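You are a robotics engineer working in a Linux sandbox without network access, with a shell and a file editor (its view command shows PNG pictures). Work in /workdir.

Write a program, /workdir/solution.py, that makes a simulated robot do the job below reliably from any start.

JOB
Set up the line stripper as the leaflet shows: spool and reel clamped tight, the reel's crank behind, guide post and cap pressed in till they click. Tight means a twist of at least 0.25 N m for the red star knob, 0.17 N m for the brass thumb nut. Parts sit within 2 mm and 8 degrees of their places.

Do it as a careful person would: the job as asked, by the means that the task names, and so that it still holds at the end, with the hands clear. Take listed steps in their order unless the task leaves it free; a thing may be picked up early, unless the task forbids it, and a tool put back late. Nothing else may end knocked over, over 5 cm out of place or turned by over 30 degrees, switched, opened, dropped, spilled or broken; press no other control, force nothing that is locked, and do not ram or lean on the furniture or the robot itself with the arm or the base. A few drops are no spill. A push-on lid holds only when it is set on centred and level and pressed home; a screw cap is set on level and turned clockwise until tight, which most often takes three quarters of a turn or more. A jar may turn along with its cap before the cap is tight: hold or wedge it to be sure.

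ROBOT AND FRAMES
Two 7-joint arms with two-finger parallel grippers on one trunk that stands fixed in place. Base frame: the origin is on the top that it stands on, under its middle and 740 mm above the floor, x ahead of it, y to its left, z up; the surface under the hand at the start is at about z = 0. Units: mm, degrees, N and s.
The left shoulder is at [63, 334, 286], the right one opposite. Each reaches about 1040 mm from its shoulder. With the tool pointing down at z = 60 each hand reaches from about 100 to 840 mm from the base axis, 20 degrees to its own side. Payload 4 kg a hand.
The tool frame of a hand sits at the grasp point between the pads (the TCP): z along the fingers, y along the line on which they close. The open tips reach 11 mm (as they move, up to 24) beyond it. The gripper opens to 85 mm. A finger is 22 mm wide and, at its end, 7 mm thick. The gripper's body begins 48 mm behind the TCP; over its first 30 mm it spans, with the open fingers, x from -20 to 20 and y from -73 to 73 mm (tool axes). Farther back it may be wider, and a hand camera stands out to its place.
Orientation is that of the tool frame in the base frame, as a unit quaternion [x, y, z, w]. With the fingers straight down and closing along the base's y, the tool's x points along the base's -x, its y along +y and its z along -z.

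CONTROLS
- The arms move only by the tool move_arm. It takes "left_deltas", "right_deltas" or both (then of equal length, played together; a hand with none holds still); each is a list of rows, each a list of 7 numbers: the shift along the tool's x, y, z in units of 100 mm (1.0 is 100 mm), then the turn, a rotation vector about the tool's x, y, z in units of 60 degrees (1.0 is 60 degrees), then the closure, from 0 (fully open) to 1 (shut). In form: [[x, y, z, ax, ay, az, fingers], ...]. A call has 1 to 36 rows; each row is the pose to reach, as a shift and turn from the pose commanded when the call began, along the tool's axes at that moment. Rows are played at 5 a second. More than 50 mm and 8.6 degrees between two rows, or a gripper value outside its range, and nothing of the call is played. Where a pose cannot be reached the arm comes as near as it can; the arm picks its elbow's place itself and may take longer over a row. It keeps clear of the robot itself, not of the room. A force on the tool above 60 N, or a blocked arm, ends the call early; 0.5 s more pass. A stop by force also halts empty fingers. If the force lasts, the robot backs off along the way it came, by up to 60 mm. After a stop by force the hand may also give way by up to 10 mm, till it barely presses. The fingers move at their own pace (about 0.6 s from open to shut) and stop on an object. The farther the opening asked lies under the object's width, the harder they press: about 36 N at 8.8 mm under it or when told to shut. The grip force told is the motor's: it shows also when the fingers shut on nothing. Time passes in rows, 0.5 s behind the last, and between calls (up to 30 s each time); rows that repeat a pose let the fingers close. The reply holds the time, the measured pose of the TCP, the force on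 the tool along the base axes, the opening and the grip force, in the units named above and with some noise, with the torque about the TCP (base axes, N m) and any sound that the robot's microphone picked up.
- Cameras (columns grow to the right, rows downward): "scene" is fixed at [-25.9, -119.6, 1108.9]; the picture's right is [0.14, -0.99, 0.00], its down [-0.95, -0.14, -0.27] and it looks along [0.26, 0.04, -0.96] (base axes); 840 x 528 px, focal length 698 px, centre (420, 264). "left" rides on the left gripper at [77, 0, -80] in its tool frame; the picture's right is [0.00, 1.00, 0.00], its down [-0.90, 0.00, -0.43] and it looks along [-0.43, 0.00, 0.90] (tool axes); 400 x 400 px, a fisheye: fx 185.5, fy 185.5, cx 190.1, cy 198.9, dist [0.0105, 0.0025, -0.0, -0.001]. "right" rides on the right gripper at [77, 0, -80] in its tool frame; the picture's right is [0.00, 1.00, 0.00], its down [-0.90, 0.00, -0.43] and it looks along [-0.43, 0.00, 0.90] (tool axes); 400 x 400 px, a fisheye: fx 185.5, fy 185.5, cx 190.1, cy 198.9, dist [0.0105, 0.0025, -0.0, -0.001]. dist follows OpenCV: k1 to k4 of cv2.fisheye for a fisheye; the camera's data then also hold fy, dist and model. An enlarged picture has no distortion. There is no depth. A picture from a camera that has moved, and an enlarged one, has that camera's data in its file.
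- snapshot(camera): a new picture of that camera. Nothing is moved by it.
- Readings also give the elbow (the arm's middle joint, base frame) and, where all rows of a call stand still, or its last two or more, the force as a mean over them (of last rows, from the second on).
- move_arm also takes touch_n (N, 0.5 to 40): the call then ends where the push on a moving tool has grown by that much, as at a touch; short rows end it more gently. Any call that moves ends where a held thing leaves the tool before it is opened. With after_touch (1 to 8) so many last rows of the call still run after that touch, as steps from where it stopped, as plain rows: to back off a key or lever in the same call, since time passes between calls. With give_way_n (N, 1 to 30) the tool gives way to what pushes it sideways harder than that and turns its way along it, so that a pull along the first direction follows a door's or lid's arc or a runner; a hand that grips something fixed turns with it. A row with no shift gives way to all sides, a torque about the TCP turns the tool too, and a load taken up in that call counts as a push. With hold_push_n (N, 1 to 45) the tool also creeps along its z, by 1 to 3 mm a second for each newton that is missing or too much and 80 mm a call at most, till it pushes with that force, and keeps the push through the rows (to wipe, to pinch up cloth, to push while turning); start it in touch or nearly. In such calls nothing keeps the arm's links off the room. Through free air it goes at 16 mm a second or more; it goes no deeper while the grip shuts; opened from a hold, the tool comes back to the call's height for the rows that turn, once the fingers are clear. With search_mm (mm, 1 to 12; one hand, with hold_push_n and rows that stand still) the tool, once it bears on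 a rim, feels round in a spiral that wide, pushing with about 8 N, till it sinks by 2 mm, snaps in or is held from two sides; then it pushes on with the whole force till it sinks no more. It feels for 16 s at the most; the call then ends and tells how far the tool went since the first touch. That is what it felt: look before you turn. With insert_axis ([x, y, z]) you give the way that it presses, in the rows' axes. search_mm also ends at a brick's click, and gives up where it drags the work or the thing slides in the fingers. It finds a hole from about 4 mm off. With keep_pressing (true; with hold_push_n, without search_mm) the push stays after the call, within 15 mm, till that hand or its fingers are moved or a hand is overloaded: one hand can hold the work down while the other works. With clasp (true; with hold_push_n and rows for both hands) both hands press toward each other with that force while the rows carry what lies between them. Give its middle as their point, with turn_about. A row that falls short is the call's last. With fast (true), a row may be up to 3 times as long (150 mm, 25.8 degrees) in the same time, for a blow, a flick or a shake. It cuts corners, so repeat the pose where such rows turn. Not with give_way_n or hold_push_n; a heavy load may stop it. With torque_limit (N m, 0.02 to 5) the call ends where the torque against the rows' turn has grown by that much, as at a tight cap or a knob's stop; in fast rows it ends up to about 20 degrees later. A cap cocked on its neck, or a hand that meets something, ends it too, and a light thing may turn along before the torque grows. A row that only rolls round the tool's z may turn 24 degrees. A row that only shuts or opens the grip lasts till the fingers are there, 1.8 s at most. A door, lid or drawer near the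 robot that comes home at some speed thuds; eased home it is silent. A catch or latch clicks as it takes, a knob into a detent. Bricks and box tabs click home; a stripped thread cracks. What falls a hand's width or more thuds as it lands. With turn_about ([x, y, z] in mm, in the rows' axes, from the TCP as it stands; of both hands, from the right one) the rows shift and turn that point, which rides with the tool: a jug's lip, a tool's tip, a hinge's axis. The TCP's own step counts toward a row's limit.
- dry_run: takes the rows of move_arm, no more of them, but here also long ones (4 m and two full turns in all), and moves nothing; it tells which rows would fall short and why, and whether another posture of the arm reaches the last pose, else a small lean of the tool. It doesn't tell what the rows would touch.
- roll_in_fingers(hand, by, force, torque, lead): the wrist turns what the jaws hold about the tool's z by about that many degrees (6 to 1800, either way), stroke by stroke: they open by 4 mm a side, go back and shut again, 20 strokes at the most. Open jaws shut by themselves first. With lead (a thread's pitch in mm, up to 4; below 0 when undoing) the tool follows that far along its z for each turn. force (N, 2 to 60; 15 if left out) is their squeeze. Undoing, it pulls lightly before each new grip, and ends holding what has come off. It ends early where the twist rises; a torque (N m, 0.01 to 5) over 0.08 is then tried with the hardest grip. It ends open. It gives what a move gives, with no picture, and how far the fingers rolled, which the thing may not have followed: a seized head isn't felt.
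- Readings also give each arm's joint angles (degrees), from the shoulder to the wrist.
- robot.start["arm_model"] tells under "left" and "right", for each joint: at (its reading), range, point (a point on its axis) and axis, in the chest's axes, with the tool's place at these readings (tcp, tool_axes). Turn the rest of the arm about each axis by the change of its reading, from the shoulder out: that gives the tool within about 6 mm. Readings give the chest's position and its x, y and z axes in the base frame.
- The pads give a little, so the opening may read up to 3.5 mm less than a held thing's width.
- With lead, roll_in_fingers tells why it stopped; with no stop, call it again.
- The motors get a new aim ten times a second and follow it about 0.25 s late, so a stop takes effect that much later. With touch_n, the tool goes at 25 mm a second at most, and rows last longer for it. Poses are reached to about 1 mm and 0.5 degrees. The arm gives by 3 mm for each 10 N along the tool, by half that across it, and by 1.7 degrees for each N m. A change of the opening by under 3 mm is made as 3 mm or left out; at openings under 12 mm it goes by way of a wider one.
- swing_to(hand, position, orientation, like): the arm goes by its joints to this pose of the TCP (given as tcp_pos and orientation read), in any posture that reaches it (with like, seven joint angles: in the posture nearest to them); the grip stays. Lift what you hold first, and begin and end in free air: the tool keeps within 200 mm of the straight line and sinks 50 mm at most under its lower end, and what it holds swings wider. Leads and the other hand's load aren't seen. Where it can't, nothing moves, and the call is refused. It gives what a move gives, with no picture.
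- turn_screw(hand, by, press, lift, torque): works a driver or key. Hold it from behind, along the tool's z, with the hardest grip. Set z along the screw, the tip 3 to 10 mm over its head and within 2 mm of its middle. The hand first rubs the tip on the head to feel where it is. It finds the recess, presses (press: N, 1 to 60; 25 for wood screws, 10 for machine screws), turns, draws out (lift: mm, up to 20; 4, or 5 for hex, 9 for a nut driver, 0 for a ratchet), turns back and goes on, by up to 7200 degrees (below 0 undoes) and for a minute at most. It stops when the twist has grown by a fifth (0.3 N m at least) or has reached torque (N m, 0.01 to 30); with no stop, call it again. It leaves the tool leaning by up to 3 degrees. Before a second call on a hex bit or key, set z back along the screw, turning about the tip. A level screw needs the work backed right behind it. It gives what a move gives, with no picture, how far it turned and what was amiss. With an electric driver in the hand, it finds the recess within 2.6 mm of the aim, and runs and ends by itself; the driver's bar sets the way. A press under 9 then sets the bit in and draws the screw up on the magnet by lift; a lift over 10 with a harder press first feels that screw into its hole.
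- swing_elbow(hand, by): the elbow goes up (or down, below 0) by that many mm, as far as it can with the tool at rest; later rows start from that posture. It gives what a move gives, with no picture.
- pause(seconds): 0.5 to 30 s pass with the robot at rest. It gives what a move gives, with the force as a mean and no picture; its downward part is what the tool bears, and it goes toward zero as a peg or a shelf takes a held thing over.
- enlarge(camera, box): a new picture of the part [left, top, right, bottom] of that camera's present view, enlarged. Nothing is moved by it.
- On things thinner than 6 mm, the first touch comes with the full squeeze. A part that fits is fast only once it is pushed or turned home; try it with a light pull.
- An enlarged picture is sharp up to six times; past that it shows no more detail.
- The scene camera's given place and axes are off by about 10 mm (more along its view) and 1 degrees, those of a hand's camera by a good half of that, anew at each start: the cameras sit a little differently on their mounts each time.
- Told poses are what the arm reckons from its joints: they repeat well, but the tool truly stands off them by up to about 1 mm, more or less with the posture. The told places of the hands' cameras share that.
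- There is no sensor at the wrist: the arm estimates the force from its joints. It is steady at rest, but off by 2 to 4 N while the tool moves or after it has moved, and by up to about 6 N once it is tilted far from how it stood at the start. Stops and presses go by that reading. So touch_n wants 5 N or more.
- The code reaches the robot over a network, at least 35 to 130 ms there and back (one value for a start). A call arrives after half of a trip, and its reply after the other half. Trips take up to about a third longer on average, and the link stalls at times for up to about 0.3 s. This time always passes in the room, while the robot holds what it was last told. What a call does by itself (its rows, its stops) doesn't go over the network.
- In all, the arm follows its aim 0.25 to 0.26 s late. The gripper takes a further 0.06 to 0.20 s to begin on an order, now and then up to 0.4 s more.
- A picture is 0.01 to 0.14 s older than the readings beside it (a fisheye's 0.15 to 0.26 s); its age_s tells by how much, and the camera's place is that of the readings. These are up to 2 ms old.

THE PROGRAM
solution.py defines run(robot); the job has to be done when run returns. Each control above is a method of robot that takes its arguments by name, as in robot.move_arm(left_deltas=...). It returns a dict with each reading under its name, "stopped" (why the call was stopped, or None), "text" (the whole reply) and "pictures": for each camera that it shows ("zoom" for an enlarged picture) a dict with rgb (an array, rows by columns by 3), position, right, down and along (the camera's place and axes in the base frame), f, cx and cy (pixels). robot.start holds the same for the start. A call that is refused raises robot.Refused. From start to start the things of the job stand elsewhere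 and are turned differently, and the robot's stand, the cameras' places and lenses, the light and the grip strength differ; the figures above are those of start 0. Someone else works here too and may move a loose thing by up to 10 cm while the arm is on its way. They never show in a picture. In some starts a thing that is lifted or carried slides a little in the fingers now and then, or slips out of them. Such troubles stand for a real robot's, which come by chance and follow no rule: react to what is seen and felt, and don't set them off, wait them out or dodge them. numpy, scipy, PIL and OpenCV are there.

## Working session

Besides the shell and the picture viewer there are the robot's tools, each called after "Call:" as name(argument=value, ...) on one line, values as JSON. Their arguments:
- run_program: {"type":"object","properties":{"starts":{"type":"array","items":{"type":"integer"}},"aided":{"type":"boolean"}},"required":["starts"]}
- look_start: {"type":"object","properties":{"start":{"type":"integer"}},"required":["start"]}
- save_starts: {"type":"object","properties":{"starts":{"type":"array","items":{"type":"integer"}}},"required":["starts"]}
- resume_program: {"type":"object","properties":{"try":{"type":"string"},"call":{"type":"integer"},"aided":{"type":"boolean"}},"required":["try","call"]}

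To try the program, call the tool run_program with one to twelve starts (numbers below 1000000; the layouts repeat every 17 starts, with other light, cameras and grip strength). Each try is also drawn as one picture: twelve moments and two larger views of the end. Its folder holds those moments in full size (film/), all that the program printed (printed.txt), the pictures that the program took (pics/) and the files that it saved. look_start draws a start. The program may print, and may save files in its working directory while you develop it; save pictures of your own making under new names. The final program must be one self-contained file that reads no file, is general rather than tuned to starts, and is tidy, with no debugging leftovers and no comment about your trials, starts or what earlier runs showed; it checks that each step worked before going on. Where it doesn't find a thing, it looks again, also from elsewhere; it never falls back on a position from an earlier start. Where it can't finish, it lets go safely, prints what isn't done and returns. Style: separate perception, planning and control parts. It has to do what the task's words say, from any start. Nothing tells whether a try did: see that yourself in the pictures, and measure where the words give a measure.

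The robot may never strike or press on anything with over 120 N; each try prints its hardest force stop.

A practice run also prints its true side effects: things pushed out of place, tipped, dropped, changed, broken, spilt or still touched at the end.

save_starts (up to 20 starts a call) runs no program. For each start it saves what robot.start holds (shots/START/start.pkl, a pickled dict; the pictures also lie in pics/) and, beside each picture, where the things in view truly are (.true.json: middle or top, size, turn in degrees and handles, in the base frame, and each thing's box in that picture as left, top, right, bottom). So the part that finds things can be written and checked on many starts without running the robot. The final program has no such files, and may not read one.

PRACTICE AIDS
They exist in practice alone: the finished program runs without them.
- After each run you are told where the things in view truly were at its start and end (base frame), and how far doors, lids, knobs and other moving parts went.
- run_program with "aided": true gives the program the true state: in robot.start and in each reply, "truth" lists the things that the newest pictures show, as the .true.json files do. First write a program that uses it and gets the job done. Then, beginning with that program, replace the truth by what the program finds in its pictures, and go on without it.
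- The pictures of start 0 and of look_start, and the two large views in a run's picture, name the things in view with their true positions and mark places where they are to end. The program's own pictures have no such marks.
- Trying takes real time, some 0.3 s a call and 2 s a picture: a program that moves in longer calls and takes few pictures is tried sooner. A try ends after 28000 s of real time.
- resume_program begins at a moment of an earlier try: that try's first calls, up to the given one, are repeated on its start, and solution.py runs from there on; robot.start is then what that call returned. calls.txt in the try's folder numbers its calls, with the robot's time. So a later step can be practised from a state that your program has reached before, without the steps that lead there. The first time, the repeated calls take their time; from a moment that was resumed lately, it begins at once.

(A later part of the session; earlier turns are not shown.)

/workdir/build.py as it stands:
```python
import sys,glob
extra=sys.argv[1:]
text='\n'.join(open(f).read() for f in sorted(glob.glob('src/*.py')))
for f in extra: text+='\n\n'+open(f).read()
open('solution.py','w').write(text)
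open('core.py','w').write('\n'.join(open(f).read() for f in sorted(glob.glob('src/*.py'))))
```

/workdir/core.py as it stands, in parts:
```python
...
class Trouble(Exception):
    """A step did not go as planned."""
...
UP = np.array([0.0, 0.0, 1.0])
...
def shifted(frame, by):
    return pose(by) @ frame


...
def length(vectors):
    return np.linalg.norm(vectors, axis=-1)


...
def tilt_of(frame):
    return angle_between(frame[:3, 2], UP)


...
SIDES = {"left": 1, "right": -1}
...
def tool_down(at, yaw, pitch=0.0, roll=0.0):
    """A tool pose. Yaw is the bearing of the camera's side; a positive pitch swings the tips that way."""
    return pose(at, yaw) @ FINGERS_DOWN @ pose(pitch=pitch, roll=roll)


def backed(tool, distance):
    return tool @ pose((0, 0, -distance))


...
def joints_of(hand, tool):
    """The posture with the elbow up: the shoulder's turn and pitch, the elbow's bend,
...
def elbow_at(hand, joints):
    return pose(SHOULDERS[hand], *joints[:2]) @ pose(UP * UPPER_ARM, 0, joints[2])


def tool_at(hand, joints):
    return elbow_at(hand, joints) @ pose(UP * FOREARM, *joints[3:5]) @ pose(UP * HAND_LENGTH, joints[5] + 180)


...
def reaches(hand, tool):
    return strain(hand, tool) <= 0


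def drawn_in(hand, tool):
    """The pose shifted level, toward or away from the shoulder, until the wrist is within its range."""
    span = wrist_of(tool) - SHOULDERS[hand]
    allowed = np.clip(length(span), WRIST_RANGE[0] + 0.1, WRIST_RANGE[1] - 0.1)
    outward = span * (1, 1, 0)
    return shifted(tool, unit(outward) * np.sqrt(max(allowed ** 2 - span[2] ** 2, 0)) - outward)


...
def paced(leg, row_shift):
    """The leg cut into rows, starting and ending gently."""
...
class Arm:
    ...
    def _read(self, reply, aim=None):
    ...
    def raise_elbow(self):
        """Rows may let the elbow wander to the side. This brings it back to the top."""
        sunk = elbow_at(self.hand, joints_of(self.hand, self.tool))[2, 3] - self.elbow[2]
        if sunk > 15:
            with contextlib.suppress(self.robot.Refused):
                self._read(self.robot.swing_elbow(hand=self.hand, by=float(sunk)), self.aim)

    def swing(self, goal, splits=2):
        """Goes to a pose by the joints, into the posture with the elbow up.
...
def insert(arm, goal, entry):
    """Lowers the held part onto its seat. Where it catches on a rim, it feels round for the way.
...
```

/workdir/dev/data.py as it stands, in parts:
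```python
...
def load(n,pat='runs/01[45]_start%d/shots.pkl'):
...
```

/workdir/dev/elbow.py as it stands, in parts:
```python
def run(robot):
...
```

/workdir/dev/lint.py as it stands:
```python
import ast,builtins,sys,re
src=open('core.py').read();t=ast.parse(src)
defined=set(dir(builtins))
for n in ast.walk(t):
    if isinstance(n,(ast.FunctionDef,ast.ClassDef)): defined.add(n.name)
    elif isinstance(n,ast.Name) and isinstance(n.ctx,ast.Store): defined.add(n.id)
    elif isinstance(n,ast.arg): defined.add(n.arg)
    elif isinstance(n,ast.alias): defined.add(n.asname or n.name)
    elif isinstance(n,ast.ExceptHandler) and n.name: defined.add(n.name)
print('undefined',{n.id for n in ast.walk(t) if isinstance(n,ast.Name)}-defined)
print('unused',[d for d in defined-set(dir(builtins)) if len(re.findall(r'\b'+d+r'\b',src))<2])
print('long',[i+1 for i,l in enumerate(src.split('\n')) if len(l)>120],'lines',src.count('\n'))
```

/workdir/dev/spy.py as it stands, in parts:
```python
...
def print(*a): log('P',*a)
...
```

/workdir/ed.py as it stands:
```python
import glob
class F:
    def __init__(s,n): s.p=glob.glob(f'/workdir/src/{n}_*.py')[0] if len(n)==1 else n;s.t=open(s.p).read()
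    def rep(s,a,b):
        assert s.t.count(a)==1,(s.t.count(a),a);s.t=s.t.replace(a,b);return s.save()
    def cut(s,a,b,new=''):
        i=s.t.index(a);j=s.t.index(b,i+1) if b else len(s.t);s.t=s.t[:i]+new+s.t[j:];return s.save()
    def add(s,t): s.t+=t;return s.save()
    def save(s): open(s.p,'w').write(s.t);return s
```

```bash
cd /workdir && cat dev/ik.py dev/elbow.py | head -50; cat > tmp/bent.py <<'E'
from dev.rr import *
for z,y in ((142,126),(82,126),(35,153),(59,153),(220,153)):
  for p in (30,-30): print(z,p,joints_of('right',tool_down((286,y,z),90,p)).round())
H=Counter()
for f in sorted(glob.glob('runs/02[1-6]_*/run.pkl')):
    D=pickle.load(open(f,'rb'));P={p['call']:p for p in D['pics']}
    for e in D['events']:
        if e[0]=='hand':
            h=P[e[3][0]]['hand'];j=joints_of(h,e[4]);H[int(j[4]//10*10)]+=1
            if j[4]<30: print(f[5:-8],e[1],h,j.round())
print(sorted(H.items()))
E
timeout 100 ./py tmp/bent.py
```

```text
from dev.data import *
import re
M=pickle.load(open('shots/0/start.pkl','rb'))['arm_model']
def fk(h,q):
    m=M[h];T=pose((0,0,285.7));P=[];A=[]
    for p,a,d in zip(np.array(m['point']),unit(np.array(m['axis'])),q-np.array(m['at'])):
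        P.append(apply(T,p));A.append(T[:3,:3]@a);T=T@twist(p,a*d)@pose(-p)
    t=pose(m['tcp']);t[:3,:3]=Rotation.from_matrix(np.array(m['tool_axes']).T).as_matrix()
    return T@t,np.array(P),np.array(A)
def ik(h,q,g,W,k=0,it=4,q0=None):
    for i in range(it):
        T,P,A=fk(h,q);J=np.r_[np.cross(A,T[:3,3]-P).T*np.pi/180,A.T]
        e=np.r_[g[:3,3]-T[:3,3],turn_of(g@inverse(T))]
        Ji=W[:,None]*np.linalg.pinv(J*W)
        q=q+Ji@e
        if i==0: q=q+(np.eye(7)-Ji@J)@(k*(q0-q))
    return q
def joints(n,h):
    out=[]
    for l in open(glob.glob(f'runs/01[45]_start{n}/log.txt')[0]):
        m=re.findall(r'\[([^\]]*)\]',l)
        if len(m)==7 and f' {h} ' in l: out.append(np.array(m[4].split(),float))
    return out
if __name__=='__main__':
    h='left';Q=joints(4,h);G=calibration_poses(h)+[parking(h)]
    for i in range(6):
        q=Q[i]
        for g in paced(crossing(h,G[i],G[i+1],False),45): q=ik(h,q,g,np.ones(7),0,q0=q)
        print(Q[i+1],(q-Q[i+1]).round(1),fk(h,Q[i+1])[0][:3,3]-G[i+1][:3,3])
    print(fk(h,np.zeros(7)),fk('right',np.zeros(7)))

def run(robot):
    np.set_printoptions(precision=0,suppress=True)
    rig=Rig(robot,World());rig.spread_out();L=open('log.txt','w')
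    for hand,T in CASES:
        arm=rig.arms[hand];arm.swing(shifted(T,UP*60));arm.swing(T);arm.come_to_rest();e0=arm.elbow;s=f'{hand} {T[:3,3]} {e0}:'
        for i in range(7):
            p=23 if i<3 else 8
            arm.play(screw_rows(T,T[:3,3],0,180,1,p));a=arm.elbow-e0;arm.play(screw_rows(T,T[:3,3],180,0,1,p));s+=f' {a[:2]}{(arm.elbow-e0)[:2]}'
            e=arm.elbow;arm.raise_elbow()
            if e is not arm.elbow: s+='R'
        print(s,file=L,flush=True)
        arm.follow([shifted(T,UP*60)]);arm.swing(parking(hand,rig.world))
CASES=(('right',tool_down((260,-123,230),135)),('right',tool_down((260,-123,100),135)),('right',tool_down((210,-37,100),150)),('left',tool_down((260,-87,100),30)),('left',tool_down((285,105,230),45)))
142 30 [ 53. 27. 117. 57. 21. -88.]
142 -30 [ 70. 57. 52. -10. 99. -19.]
82 30 [ 53. 35. 119. 86. 17. -119.]
82 -30 [ 70. 61. 55. -10. 92. -18.]
35 30 [ 55. 43. 116. 104. 17. -135.]
35 -30 [ 70. 69. 46. -10. 93. -18.]
59 30 [ 55. 39. 116. 92. 16. -123.]
59 -30 [ 70. 67. 46. -10. 95. -18.]
220 30 [ 55. 21. 107. 33. 31. -60.]
220 -30 [ 70. 60. 33. -11. 116. -22.]
021_start17 red star knob left [ -17. 36. 123. -9. 18. -133.]
021_start18 silver drive plate left [ 12. 40. 140. 13. 30. -0.]
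021_start18 black clamp disc left [ 77. 34. 143. 14. 18. 2.]
021_start18 red star knob left [ 27. 29. 140. -24. 13. 123.]
021_start18 brass guide roller left [-14. 37. 117. 0. 26. -45.]
021_start18 black foot clamp right [ 13. 30. 134. -1. 15. -108.]
021_start18 black foot clamp right [ -1. 34. 124. -0. 22. -126.]
021_start18 black foot clamp right [ 50. 22. 128. 0. 30. -40.]
021_start22 black clamp disc left [ 35. 35. 122. 0. 23. 109.]
021_start22 red star knob left [ 69. 35. 143. -1. 23. -0.]
021_start22 brass thumb nut right [ 67. 36. 116. -0. 28. -113.]
021_start22 black foot clamp right [ 1. 29. 143. 40. 14. 30.]
021_start22 black foot clamp right [ -8. 29. 139. 0. 12. 60.]
021_start22 black foot clamp right [ 50. 22. 128. -0. 30. 140.]
021_start24 silver drive plate left [-50. 39. 115. 28. 24. -82.]
021_start24 blue roller cap right [ 12. 35. 119. -1. 26. 103.]
021_start24 black foot clamp right [ -52. 30. 143. 43. 19. -160.]
021_start24 black foot clamp right [ 60. 31. 143. 1. 26. -0.]
021_start24 brass thumb nut right [-55. 29. 140. 2. 20. 3.]
021_start24 brass thumb nut right [ 37. 17. 139. 25. 19. 104.]
021_start24 brass thumb nut right [-75. 29. 140. 13. 15. 32.]
021_start24 brass thumb nut right [ 13. 16. 142. -0. 28. -2.]
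021_start25 black clamp disc left [-70. 33. 135. -0. 12. -69.]
021_start25 brass guide roller left [ -29. 39. 111. -0. 29. -119.]
021_start25 blue roller cap right [ 20. 37. 117. 1. 25. -70.]
021_start25 blue roller cap right [ 18. 38. 113. 0. 29. 60.]
021_start25 black foot clamp left [-54. 25. 125. -27. 20. 61.]
021_start25 black foot clamp right [-28. 30. 141. -6. 19. -5.]
021_start25 black foot clamp right [ 18. 37. 117. -0. 25. 139.]
021_start25 black foot clamp right [ 36. 16. 140. -0. 24. 126.]
021_start25 brass thumb nut right [-33. 29. 139. 0. 12. 87.]
021_start25 brass thumb nut right [ 36. 16. 140. -0. 24. 126.]
021_start26 silver drive plate right [ 78. 43. 122. 99. 24. -148.]
021_start26 brass guide roller right [ -0. 37. 117. 0. 26. 135.]
021_start26 blue roller cap right [ 13. 35. 120. -0. 25. -47.]
021_start26 black foot clamp right [ -22. 31. 132. 0. 17. -121.]
021_start26 black foot clamp right [ 46. 20. 132. 0. 28. -45.]
021_start26 black foot clamp right [ 60. 30. 142. 1. 28. -0.]
021_start26 brass thumb nut right [-31. 34. 142. -13. 23. -3.]
021_start26 brass thumb nut right [ 11. 15. 142. 2. 28. 8.]
021_start29 red star knob right [ 78. 34. 128. -10. 14. 40.]
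021_start29 brass guide roller right [ 13. 29. 137. -0. 14. -62.]
021_start29 blue roller cap right [ -5. 36. 121. 0. 23. -66.]
021_start29 brass thumb nut right [-23. 34. 143. -6. 23. -1.]
021_start29 black foot clamp right [-61. 32. 130. 0. 23. 0.]
021_start29 black foot clamp right [ 34. 16. 140. -9. 27. -49.]
021_start29 black foot clamp right [ 61. 31. 142. 1. 27. 0.]
021_start32 black clamp disc left [-75. 32. 142. -32. 9. -43.]
021_start32 red star knob left [ 4. 29. 143. 10. 13. 16.]
021_start32 brass guide roller left [-52. 41. 109. 21. 16. 74.]
021_start32 black foot clamp right [ -41. 29. 142. 14. 14. -152.]
021_start32 black foot clamp right [ 42. 18. 136. 10. 22. -57.]
021_start32 black foot clamp right [-49. 31. 132. -0. 17. 33.]
021_start32 black foot clamp right [ 10. 34. 119. -0. 27. -19.]
021_start32 brass thumb nut right [ 34. 32. 127. -0. 21. -11.]
021_start32 brass thumb nut right [ 46. 20. 133. 0. 28. -29.]
022_start34 black clamp disc right [ 80. 42. 107. -20. 29. -65.]
022_start34 red star knob left [-17. 36. 123. -11. 18. 49.]
022_start34 blue roller cap right [ 27. 39. 112. 1. 29. 131.]
022_start34 black foot clamp right [-33. 32. 142. 27. 25. 7.]
022_start34 black foot clamp right [ -34. 29. 140. -1. 11. -147.]
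022_start34 black foot clamp right [ 36. 16. 140. -0. 24. -54.]
022_start34 brass thumb nut right [ 14. 38. 117. -0. 26. -1.]
022_start34 brass thumb nut right [-27. 33. 125. 0. 22. -72.]
022_start34 brass thumb nut right [ 35. 16. 140. 0. 24. -55.]
022_start40 black clamp disc left [ 50. 37. 118. 0. 26. 110.]
022_start40 red star knob left [ 71. 31. 143. -10. 16. -6.]
022_start40 steel guide post left [-17. 25. 125. -0. 30. -1.]
022_start40 brass guide roller left [-44. 29. 139. 1. 12. -60.]
022_start40 black foot clamp right [ 21. 30. 136. -1. 14. 58.]
022_start40 black foot clamp right [ 4. 30. 136. -1. 14. -98.]
022_start42 silver drive plate right [ 19. 39. 131. 84. 29. -159.]
022_start42 black clamp disc left [-70. 33. 136. -1. 11. -54.]
022_start42 blue roller cap right [ 20. 37. 117. -0. 25. 36.]
022_start42 black foot clamp left [-54. 25. 125. -26. 20. 60.]
022_start42 black foot clamp right [-28. 30. 141. -6. 19. -5.]
022_start42 black foot clamp right [ 18. 38. 117. 0. 25. -42.]
022_start42 black foot clamp right [ 35. 16. 140. 1. 24. -55.]
022_start42 brass thumb nut right [ -33. 29. 139. -0. 12. -123.]
022_start42 brass thumb nut right [ 35. 16. 140. 0. 24. -55.]
022_start44 black clamp disc left [ 45. 31. 136. 0. 14. 45.]
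022_start44 red star knob left [ 76. 33. 140. -1. 21. 0.]
022_start44 black foot clamp right [ 17. 31. 133. 0. 16. -77.]
022_start44 black foot clamp right [ -3. 30. 136. -0. 14. 82.]
022_start44 black foot clamp right [ 50. 22. 128. 0. 30. 140.]
022_start44 brass thumb nut right [ 30. 38. 115. 0. 27. -0.]
022_start45 black clamp disc left [ 73. 34. 144. -2. 18. -0.]
022_start45 red star knob left [ 59. 32. 136. 26. 11. -90.]
022_start45 brass guide roller left [ -71. 32. 133. -1. 14. -100.]
022_start45 black foot clamp right [ 16. 36. 117. 0. 27. 108.]
022_start45 black foot clamp right [ 2. 35. 120. -0. 25. 95.]
022_start45 black foot clamp right [ 50. 22. 128. 1. 29. 139.]
022_start45 brass thumb nut right [ 20. 33. 127. -1. 21. -24.]
022_start45 brass thumb nut right [ 51. 22. 128. -0. 30. -40.]
022_start47 blue roller cap right [ 4. 33. 131. -1. 16. 94.]
022_start47 black foot clamp right [-74. 30. 137. 10. 17. 28.]
022_start47 black foot clamp right [ 52. 16. 141. -7. 27. -32.]
022_start47 black foot clamp right [-51. 28. 141. 1. 10. 58.]
022_start47 black foot clamp right [ 5. 29. 130. 1. 21. 95.]
022_start47 brass thumb nut right [ -0. 33. 134. -20. 15. -67.]
022_start47 brass thumb nut right [ 51. 15. 141. -6. 27. -33.]
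023_start52 black clamp disc left [ 78. 34. 143. 12. 18. 3.]
023_start52 red star knob left [ 14. 29. 141. 26. 11. -119.]
023_start52 brass guide roller left [-14. 37. 117. -1. 26. -6.]
023_start52 black foot clamp right [ 13. 31. 134. -1. 16. 71.]
023_start52 black foot clamp right [ -1. 34. 124. -1. 23. 55.]
023_start52 black foot clamp right [ 51. 22. 128. -0. 30. 141.]
023_start53 black clamp disc left [ 30. 30. 139. 1. 11. -90.]
023_start53 red star knob left [ 6. 39. 113. -2. 23. 12.]
023_start53 brass guide roller right [ 18. 37. 119. 0. 24. -73.]
023_start53 blue roller cap right [ 26. 37. 118. 0. 25. 56.]
023_start53 black foot clamp right [-13. 35. 120. 0. 25. 78.]
023_start53 brass thumb nut right [ 44. 36. 117. 0. 27. 134.]
023_start54 silver drive plate left [-12. 35. 127. -28. 26. 120.]
023_start54 black clamp disc left [-72. 32. 139. -1. 8. -11.]
023_start54 red star knob left [ 26. 31. 140. 21. 12. -142.]
023_start54 red star knob right [ 69. 62. 78. 94. 18. -112.]
023_start54 red star knob left [-57. 40. 105. 4. 30. 149.]
023_start54 brass guide roller left [-28. 39. 111. 0. 29. -73.]
023_start54 black foot clamp right [-13. 32. 131. 0. 18. -98.]
023_start54 black foot clamp right [-21. 33. 129. -32. 18. 105.]
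023_start54 brass thumb nut right [ 23. 36. 135. -52. 27. 163.]
023_start54 brass thumb nut right [ 17. 33. 126. 19. 27. 44.]
023_start54 brass thumb nut right [-47. 32. 143. -1. 19. -1.]
023_start55 black clamp disc left [-83. 31. 143. 23. 13. -76.]
023_start55 brass guide roller right [ 20. 30. 134. -0. 17. -115.]
023_start55 blue roller cap right [ 22. 37. 113. 0. 30. -68.]
023_start55 black foot clamp right [ -25. 34. 123. -12. 21. -106.]
023_start55 black foot clamp right [ -25. 34. 124. -13. 21. -106.]
023_start55 black foot clamp right [ 34. 16. 140. -9. 27. -49.]
023_start55 brass thumb nut right [-66. 37. 120. -13. 23. 97.]
023_start55 brass thumb nut right [ 34. 16. 141. -9. 26. 132.]
023_start55 brass thumb nut right [-17. 15. 142. 3. 28. 10.]
023_start58 silver drive plate left [-50. 39. 115. 29. 24. -84.]
023_start58 silver drive plate left [ -46. 36. 129. 88. 10. -128.]
023_start58 cream take-up spool right [ 31. 39. 104. 34. 25. -11.]
023_start58 cream take-up spool right [ 82. 25. 126. -11. 20. 31.]
023_start58 red star knob left [-31. 39. 115. 0. 22. -1.]
023_start58 blue roller cap right [ 12. 35. 119. -1. 26. 43.]
023_start58 black foot clamp right [ -53. 30. 143. 45. 19. -161.]
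023_start58 brass thumb nut right [-55. 29. 140. 3. 20. 2.]
023_start58 brass thumb nut right [ 37. 17. 139. 25. 19. 104.]
023_start58 brass thumb nut right [-76. 29. 140. 14. 15. 31.]
023_start58 brass thumb nut right [ 12. 16. 141. -0. 28. -2.]
023_start60 black clamp disc left [-18. 30. 140. -0. 10. -66.]
023_start60 red star knob left [-31. 38. 116. -1. 21. 8.]
023_start60 red star knob left [-31. 38. 115. -0. 22. -1.]
023_start60 brass guide roller right [ -1. 37. 117. 0. 26. 134.]
023_start60 blue roller cap right [ 13. 34. 121. -0. 24. 148.]
023_start60 black foot clamp right [ -22. 31. 132. -0. 17. -121.]
023_start60 black foot clamp right [ 46. 20. 132. 0. 27. -44.]
023_start60 black foot clamp right [ 60. 30. 142. 0. 28. -0.]
023_start60 brass thumb nut right [-31. 34. 142. -14. 23. -2.]
023_start60 brass thumb nut right [-28. 34. 143. -18. 23. -3.]
023_start60 brass thumb nut right [ 11. 15. 142. 2. 28. 9.]
023_start63 red star knob right [ 73. 34. 128. 13. 14. -47.]
023_start63 brass guide roller right [ 13. 29. 137. -0. 14. 118.]
023_start63 blue roller cap right [ -5. 36. 121. -0. 23. -65.]
023_start63 brass thumb nut right [-22. 34. 143. -6. 23. -1.]
023_start63 black foot clamp right [-61. 32. 130. 0. 23. 0.]
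023_start63 black foot clamp right [-61. 32. 130. -1. 23. -0.]
023_start63 black foot clamp right [ 34. 16. 141. -9. 26. -47.]
023_start63 black foot clamp right [ 61. 31. 142. 1. 27. 0.]
023_start63 brass thumb nut right [-10. 34. 128. 1. 18. 4.]
023_start63 brass thumb nut right [ 28. 15. 142. 1. 23. -18.]
023_start63 brass thumb nut right [-14. 16. 142. -3. 28. -11.]
023_start65 black clamp disc left [ 50. 32. 140. 1. 8. -25.]
023_start65 red star knob left [ 34. 39. 115. 11. 26. -85.]
023_start65 steel guide post left [-27. 29. 121. 0. 30. 3.]
023_start65 black foot clamp left [-48. 21. 131. -8. 24. 49.]
023_start65 black foot clamp right [ -0. 33. 139. -3. 28. -1.]
023_start65 black foot clamp right [ 18. 40. 111. -0. 29. 18.]
023_start65 black foot clamp right [ 51. 22. 128. 0. 29. -39.]
026_start56 black clamp disc left [ 35. 35. 122. 0. 23. -70.]
026_start56 red star knob left [ 69. 35. 143. -1. 22. 0.]
026_start56 blue roller cap right [ 47. 42. 108. 18. 18. -128.]
026_start56 brass thumb nut right [ 66. 36. 115. -0. 28. -113.]
026_start56 black foot clamp right [ 1. 29. 143. 40. 15. 30.]
026_start56 black foot clamp right [ -8. 29. 140. -1. 11. -118.]
026_start56 black foot clamp right [ 50. 22. 128. 0. 29. -40.]
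026_start57 silver drive plate right [ 82. 44. 115. 100. 19. -136.]
026_start57 black clamp disc left [ 51. 35. 121. -6. 19. 26.]
026_start57 red star knob left [ 77. 32. 136. 0. 12. 50.]
026_start57 brass guide roller left [-43. 29. 139. -0. 13. -58.]
026_start57 black foot clamp right [ 21. 30. 136. -1. 14. 59.]
026_start57 black foot clamp right [ 4. 30. 136. 0. 14. 81.]
026_start57 brass thumb nut right [ 47. 33. 131. 0. 16. 137.]
026_start57 brass thumb nut right [ 47. 33. 131. 0. 15. -50.]
026_start59 silver drive plate right [ 19. 39. 131. 83. 29. -158.]
026_start59 silver drive plate right [ 19. 39. 130. 82. 30. -158.]
026_start59 black clamp disc left [-70. 33. 136. -1. 11. 126.]
026_start61 black clamp disc left [ 45. 31. 136. -0. 13. -14.]
026_start61 black clamp disc left [ 41. 31. 136. 1. 13. 86.]
026_start61 red star knob left [ 76. 33. 140. -1. 22. 0.]
026_start61 red star knob left [ 72. 33. 143. 11. 20. 3.]
026_start61 black foot clamp right [ 17. 31. 132. -1. 17. -76.]
026_start61 black foot clamp right [ -3. 30. 136. 0. 14. 81.]
026_start61 black foot clamp right [ 50. 22. 128. 0. 30. 133.]
026_start61 brass thumb nut right [ 30. 38. 115. 0. 27. 0.]
026_start64 silver drive plate right [ 55. 43. 116. 104. 17. -136.]
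026_start66 black clamp disc left [-75. 32. 142. -33. 9. -42.]
026_start66 red star knob left [ 11. 29. 143. -11. 13. 164.]
026_start66 brass guide roller left [-52. 42. 105. 17. 22. 90.]
026_start66 black foot clamp right [ -41. 29. 142. 14. 14. -152.]
026_start66 black foot clamp right [-42. 34. 127. -17. 27. -33.]
026_start67 red star knob left [ -7. 29. 144. 32. 16. -157.]
026_start67 steel guide post right [ 44. 24. 128. -0. 28. -106.]
026_start67 blue roller cap right [ 37. 36. 117. 0. 28. -8.]
026_start67 black foot clamp right [-11. 29. 142. -1. 10. -88.]
026_start67 black foot clamp right [ 60. 21. 131. 0. 28. -37.]
026_start67 black foot clamp right [ -27. 30. 136. 0. 14. -115.]
026_start67 black foot clamp right [ 15. 30. 128. -0. 22. -105.]
026_start67 brass thumb nut right [-60. 34. 142. -13. 24. -2.]
[(0, 5), (10, 83), (20, 125), (30, 174), (40, 193), (50, 130), (60, 56), (70, 36), (80, 2), (90, 1)]
```

```bash
cd /workdir && cat > tmp/jl.py <<'E'
from dev.ik import *
a=np.array([9.6, 44.0, -76.3, 105.3, -125.8, -40.1, 164.4]);b=np.array([50.95,18.68,0,110.14,-35.2,36.09,72.58])
for q in np.linspace(a,b,7):
    T=fk('right',q)[0];print(T[:3,3].round(),round(180-tilt_of(T)))
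print(M['right']['range'])
E
timeout 100 ./py tmp/jl.py; for x in "021 25 1050 1066" "023 53 2785 2803" "023 55 1190 1203" "023 60 650 663" "023 63 562 575"; do set -- $x; awk -v a=$3 -v b=$4 '$1>=a && $1<=b' runs/$1_start$2/log.txt | grep -B1 -A1 REFUSED | head -3 | sed -E 's/([0-9]\.[0-9])[0-9]+/\1/g; s/swing_to it found no way there; nothing moved//' | cut -c1-170; done
```

```text
[285. 154. 220.] 30
[327. 197. 220.] 38
[340. 228. 233.] 46
[329. 241. 242.] 49
[306. 227. 240.] 47
[287. 184. 228.] 40
[281. 111. 215.] 28
[[-175.0, 175.0], [-126.0, 126.0], [-175.0, 175.0], [2.0, 145.0], [-175.0, 175.0], [-117.0, 117.0], [-175.0, 175.0]]
1064 c496 r go.follow 4 [355. -37.3 140. ] y149.4 t44.7 f [1. 3. -0.] tq 0.3 w17.9 g36 q3 -0 
1064 !REFUSED 497  {'hand': 'right', 'position': [340.0, -47.4, 139.7], 'like': [12.8, 27.6, 0.0, 135.3, -85.3, 43.7, -24.3], 'orientation': [-0.6, 0.6, 0.2, 0.2]}
2799 c1362 r go.swing 0 [260.1 -410.8 414.5] y-56.1 t11.4 f [0. 1. -2.] tq 0.2 w32.8 g0 q3 2 
2799 !REFUSED 1363  {'hand': 'right', 'position': [20.6, -435.5, 363.1], 'like': [-27.8, 3.1, 0.0, 126.4, 22.4, 109.2, -37.7], 'orientation': [0.7, -0.4, -0.4, 0.2]}
2801 c1364 r swing.swing 0 [137.6 -423.4 355.7] y-61.1 t35.9 f [1. 1. -2.] tq 0.1 w32.8 g0 q3 2 
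1200 c558 r go.follow 2 [193.7 -293.5 77.9] y175.0 t47.0 f [0. -0. -5.] tq -0.0 w29.6 g36 q3 -4 
1200 !REFUSED 559  {'hand': 'right', 'position': [335.1, -246.3, 77.5], 'like': [-30.3, 39.6, 0.0, 143.1, -77.4, 44.3, 3.9], 'orientation': [-0.5, 0.7, 0.2, 0.3]}
660 c310 l go.follow 3 [489.1 140.6 89. ] y-72.9 t40.0 f [-2. 0. 1.] tq 0.2 w43.9 g39 q3 -3 
660 !REFUSED 311  {'hand': 'left', 'position': [243.9, 306.3, 88.9], 'like': [-30.9, 42.8, 0.0, 124.9, -25.1, 60.9, -6.7], 'orientation': [0.7, 0.4, -0.3, 0.2]}
572 c259 l go.follow 5 [189.6 210.7 169.3] y10.5 t39.7 f [-1. 0. -1.] tq -0.1 w44.0 g35 q3 -1 
572 !REFUSED 260  {'hand': 'left', 'position': [454.2, -4.4, 168.2], 'like': [14.1, 45.3, 0.0, 87.7, -50.2, 73.3, 132.8], 'orientation': [-0.4, 0.7, -0.2, -0.3]}
```

```bash
cd /workdir && cat > tmp/wander.py <<'E'
from dev.ik import *
def seq(h,T):
    H=backed(T,55);S=[drawn_in(h,shifted(H,UP*60)),H,T,shifted(T,UP*25),drawn_in(h,shifted(T,UP*185))]
    s=SIDES[h];q=np.insert(joints_of(h,S[0]),2,0)*(-s,1,1,1,s,1,s);E=[]
    for a,b in zip(S,S[1:]):
        for g in paced([a,b],12): q=ik(h,q,g,np.ones(7),0,it=2,q0=q)
        E.append(length(fk(h,q)[1][3]-elbow_at(h,joints_of(h,b))[:3,3]))
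    dq=q-np.insert(joints_of(h,S[-1]),2,0)*(-s,1,1,1,s,1,s)
    return np.array(E),q,np.abs(dq).max(),S
print(seq('right',tool_down((286,153,35),90,30))[:3])
rng=np.random.default_rng(0);out=[]
while len(out)<700:
    T=tool_down((rng.uniform(0,550),rng.uniform(-650,250),rng.uniform(20,130)),rng.uniform(0,360),rng.uniform(-56,56))
    if not all(reaches('right',t) for t in (T,backed(T,55),shifted(T,UP*50))): continue
    j=joints_of('right',T)
    if j[4]>45 and rng.random()<.9: continue
    E,q,dq,S=seq('right',T);J=np.abs([joints_of('right',t) for t in S[1:4]]);out.append((max(J[:,3]-1.5*J[:,4]),E.max(),dq,j[1]))
out=np.array(out)
for lo in range(-40,100,10):
    m=(out[:,0]>=(lo if lo>-40 else -999))&(out[:,0]<lo+10)
    if m.any(): print(lo,m.sum(),'e',np.percentile(out[m,1],[50,100]).round(),'dq',np.percentile(out[m,2],[50,90,100]).round())
E
timeout 500 ./py tmp/wander.py
```

```text
(array([ 64.44, 159. , 82.47, 27.19]), array([ 67.88, 20.91, 16.75, 107.25, -43.16, 35.18, 68.72]), np.float64(16.749504580931905))
-40 340 e [ 7. 24.] dq [0. 1. 2.]
-30 85 e [ 9. 23.] dq [1. 1. 3.]
-20 71 e [10. 24.] dq [1. 2. 3.]
-10 57 e [12. 28.] dq [1. 3. 4.]
0 49 e [19. 35.] dq [2. 4. 5.]
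10 30 e [21. 41.] dq [3. 5. 6.]
20 20 e [26. 42.] dq [3. 5. 7.]
30 18 e [30. 50.] dq [2. 7. 8.]
40 12 e [24. 58.] dq [6. 8. 8.]
50 6 e [36. 59.] dq [3. 9. 9.]
60 3 e [30. 66.] dq [6. 6. 6.]
70 7 e [52. 79.] dq [ 7. 11. 14.]
80 2 e [ 93. 124.] dq [13. 14. 14.]
```

```bash
cd /workdir && cat > tmp/e.py <<'E'
from ed import F
g=F('g')
g.cut('    def swing(self','class Rig','''    def swing(self, goal, splits=2):
        """Goes to a pose by the joints, into the posture with the elbow up; where that is refused, in halves."""
        joints, side = joints_of(self.hand, goal), SIDES[self.hand]
        like = np.insert(joints, 2, 0) * (-side, 1, 1, 1, side, 1, side)
        self.raise_elbow()
        try:
            self._read(self.robot.swing_to(hand=self.hand, position=goal[:3, 3].tolist(), like=like.tolist(),
                                           orientation=Rotation.from_matrix(goal[:3, :3]).as_quat().tolist()), goal)
        except self.robot.Refused as refusal:
            if not splits:
                raise Trouble(f"the {self.hand} arm cannot get there: {refusal}") from refusal
            for stop in (tool_at(self.hand, (joints_of(self.hand, self.tool) + joints) / 2), goal):
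                self.swing(stop, splits - 1)
        if self.stopped:
            raise Trouble(f"the {self.hand} arm has met something")


''')
e=F('e')
e.rep('''    """By how much the pose lies beyond the arm's easy range, in mm or degrees; negative within it."""''','''    """By how much the pose lies beyond the arm's easy range, in mm or degrees; negative within it.
    A nearly straight wrist on a far twisted forearm is a singular posture."""''')
e.rep("twisted - 110,","twisted - min(110, 35 + 1.5 * bent),")
E
PYTHONPATH=. python3 tmp/e.py && cat dev/plan.py | tail -22 && timeout 560 ./py dev/plan.py 0 1 2 3 4 5 6 7 8 9 | cut -c1-220
```

```text
        if not Router(tr.hand,w,tr.opening,None,at[tr.hand],backed(pick,HOVER)).route(): s+=' NOROUTE1'
        if not Router(tr.hand,w.without(tr.part),tr.width,Load(tr.part,inverse(tr.grasp)),shifted(pick,UP*25),shifted(pl,UP*(tr.target.entry+20))).route(): s+=' NOROUTE2'
        tr.part.frame=tr.goal
        if not Router(tr.hand,w,tr.width+7,None,backed(pl,HOVER),at[tr.hand]).route(): s+=' NOROUTE3'
        return direct
    for k,seat in STEPS:
        seat=w.stripper.frame@seat
        for it in range(5):
            part=min(w.loose(k),key=lambda p:length(p.middle-seat[:3,3]))
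            for o in list(hindrances(w,part,seat)):
                tr=set_aside(w,o)
                if tr: do(tr)
                else: s+=' NOCLEAR '+o.kind.name
            tr=TransferPlanner(w,part).to(seat_target(k,seat)) or set_aside(w,part,seat)
            if tr is None: s+=f' {k.name.split()[-1]} NONE';break
            if do(tr): break
        part.frame=seat;part.fitted=True
        if k.lead:
            st=plan_strokes(w,part,seat,tr and tr.hand)
            s+=' NOSTROKE' if st is None else f'/{st.hand[0]}{st.sweep},{180-tilt_of(st.start):.0f}'
    print(s,f'{time.time()-t00:.0f}s',flush=True)
if __name__=='__main__': pmap(job,[int(a) for a in sys.argv[1:]] or ALL)
1: plat:l31(30,30) spoo:l16 disc:l25(15,15) knob:l18(5,5)/l180,0 post:r11 roll:l14 cap:l18 reel:r15(2,0) clam:r24 clam:r24 nut:r17/r180,0 nut:l24(20,20)/l180,0 48s
0: plat:l31(30,30) spoo:l16 disc:r22(9,10) knob:l17(5,5)/l180,0 post:l11 *roll:l37(47,45) roll:l14 cap:r18 reel:r14(1,0) clam:r46(20,20) clam:r24 nut:r17/r180,0 nut:r17/r180,0 63s
2: plat:r31(30,30) spoo:l17(9,0) disc:l19 knob:l22(11,5)/l180,0 post:l11 roll:r15 cap:r18 *nut:l18 reel:r15(1,0) clam:r24 clam:r23 nut:l18/l180,0 nut:r17/r180,0 70s
3: plat:l28(14,30) spoo:l16 disc:l19 knob:l18(5,5)/l180,0 post:l11 roll:l15 *cap:l40(54,35) *cap:r48(52,40) cap:l18 reel:r14(1,0) clam:r24 clam:r27(10,10) nut:l22(16,10)/l180,0 nut:r21(15,15)/l180,0 108s
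4: plat:l25(17,30) spoo:r16 disc:r23(4,20) knob:r18(5,5)/r180,0 post:l11 *roll:r35(41,50) roll:r14 cap:r18 reel:r15(1,0) clam:r25(5,5) clam:r28(15,15) nut:r19(5,5)/l180,0 nut:r19(5,5)/r120,10 61s
6: plat:r31(30,30) spoo:l17(5,5) disc:l22(5,5) knob:l28(10,10)/l180,6 post:l11 roll:l15 cap:l18 reel:r14(2,0) clam:r24 clam:r24 nut:r17/r180,0 nut:l17/l180,0 53s
5: plat:l31(30,30) spoo:l16 disc:l19 knob:l26(20,20)/l180,0 post:l11 *roll:r65(25,70) roll:l14 cap:l18 *nut:r19 reel:r14(2,0) clam:r27(10,10) clam:r24 nut:r16/r180,0 nut:r22(10,10)/r180,0 95s
7: plat:l29(12,30) spoo:l16 disc:l19 knob:r24(10,10)/r120,0 post:r11 roll:l16(5,5) cap:r18 reel:r14(1,0) clam:r30(15,15) *clam:r35(20,20) clam:l26(5,5) nut:r20(10,10)/r180,0 nut:r20(5,5)/l180,0 55s
8: plat:l31(30,30) spoo:l16 disc:l19 knob:l20(22,5)/l180,0 post:l11 roll:l15 cap:r18 reel:r14 clam:l51(15,15) *clam:r30(10,10) clam:r23 nut:r44(37,20)n/r180,0 nut:r17/r180,0 56s
9: plat:r31(30,30) spoo:l16 disc:r24(13,10) knob:l17(5,5)/l180,0 post:r11 roll:r15 cap:r18 reel:r14(1,0) clam:r24 *clam:r30(20,20) clam:l25(5,5) nut:r22(20,20)/r180,0 nut:r20(5,5)/l180,0 45s
```

```bash
cd /workdir && python3 build.py && python3 dev/lint.py && grep -c "DROP\|Spy\|truth" solution.py; cp -r src tmp/src_028
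```

```text
undefined set()
unused ['__iter__', '__add__', 'run', '__lt__']
long [] lines 2487
0
```

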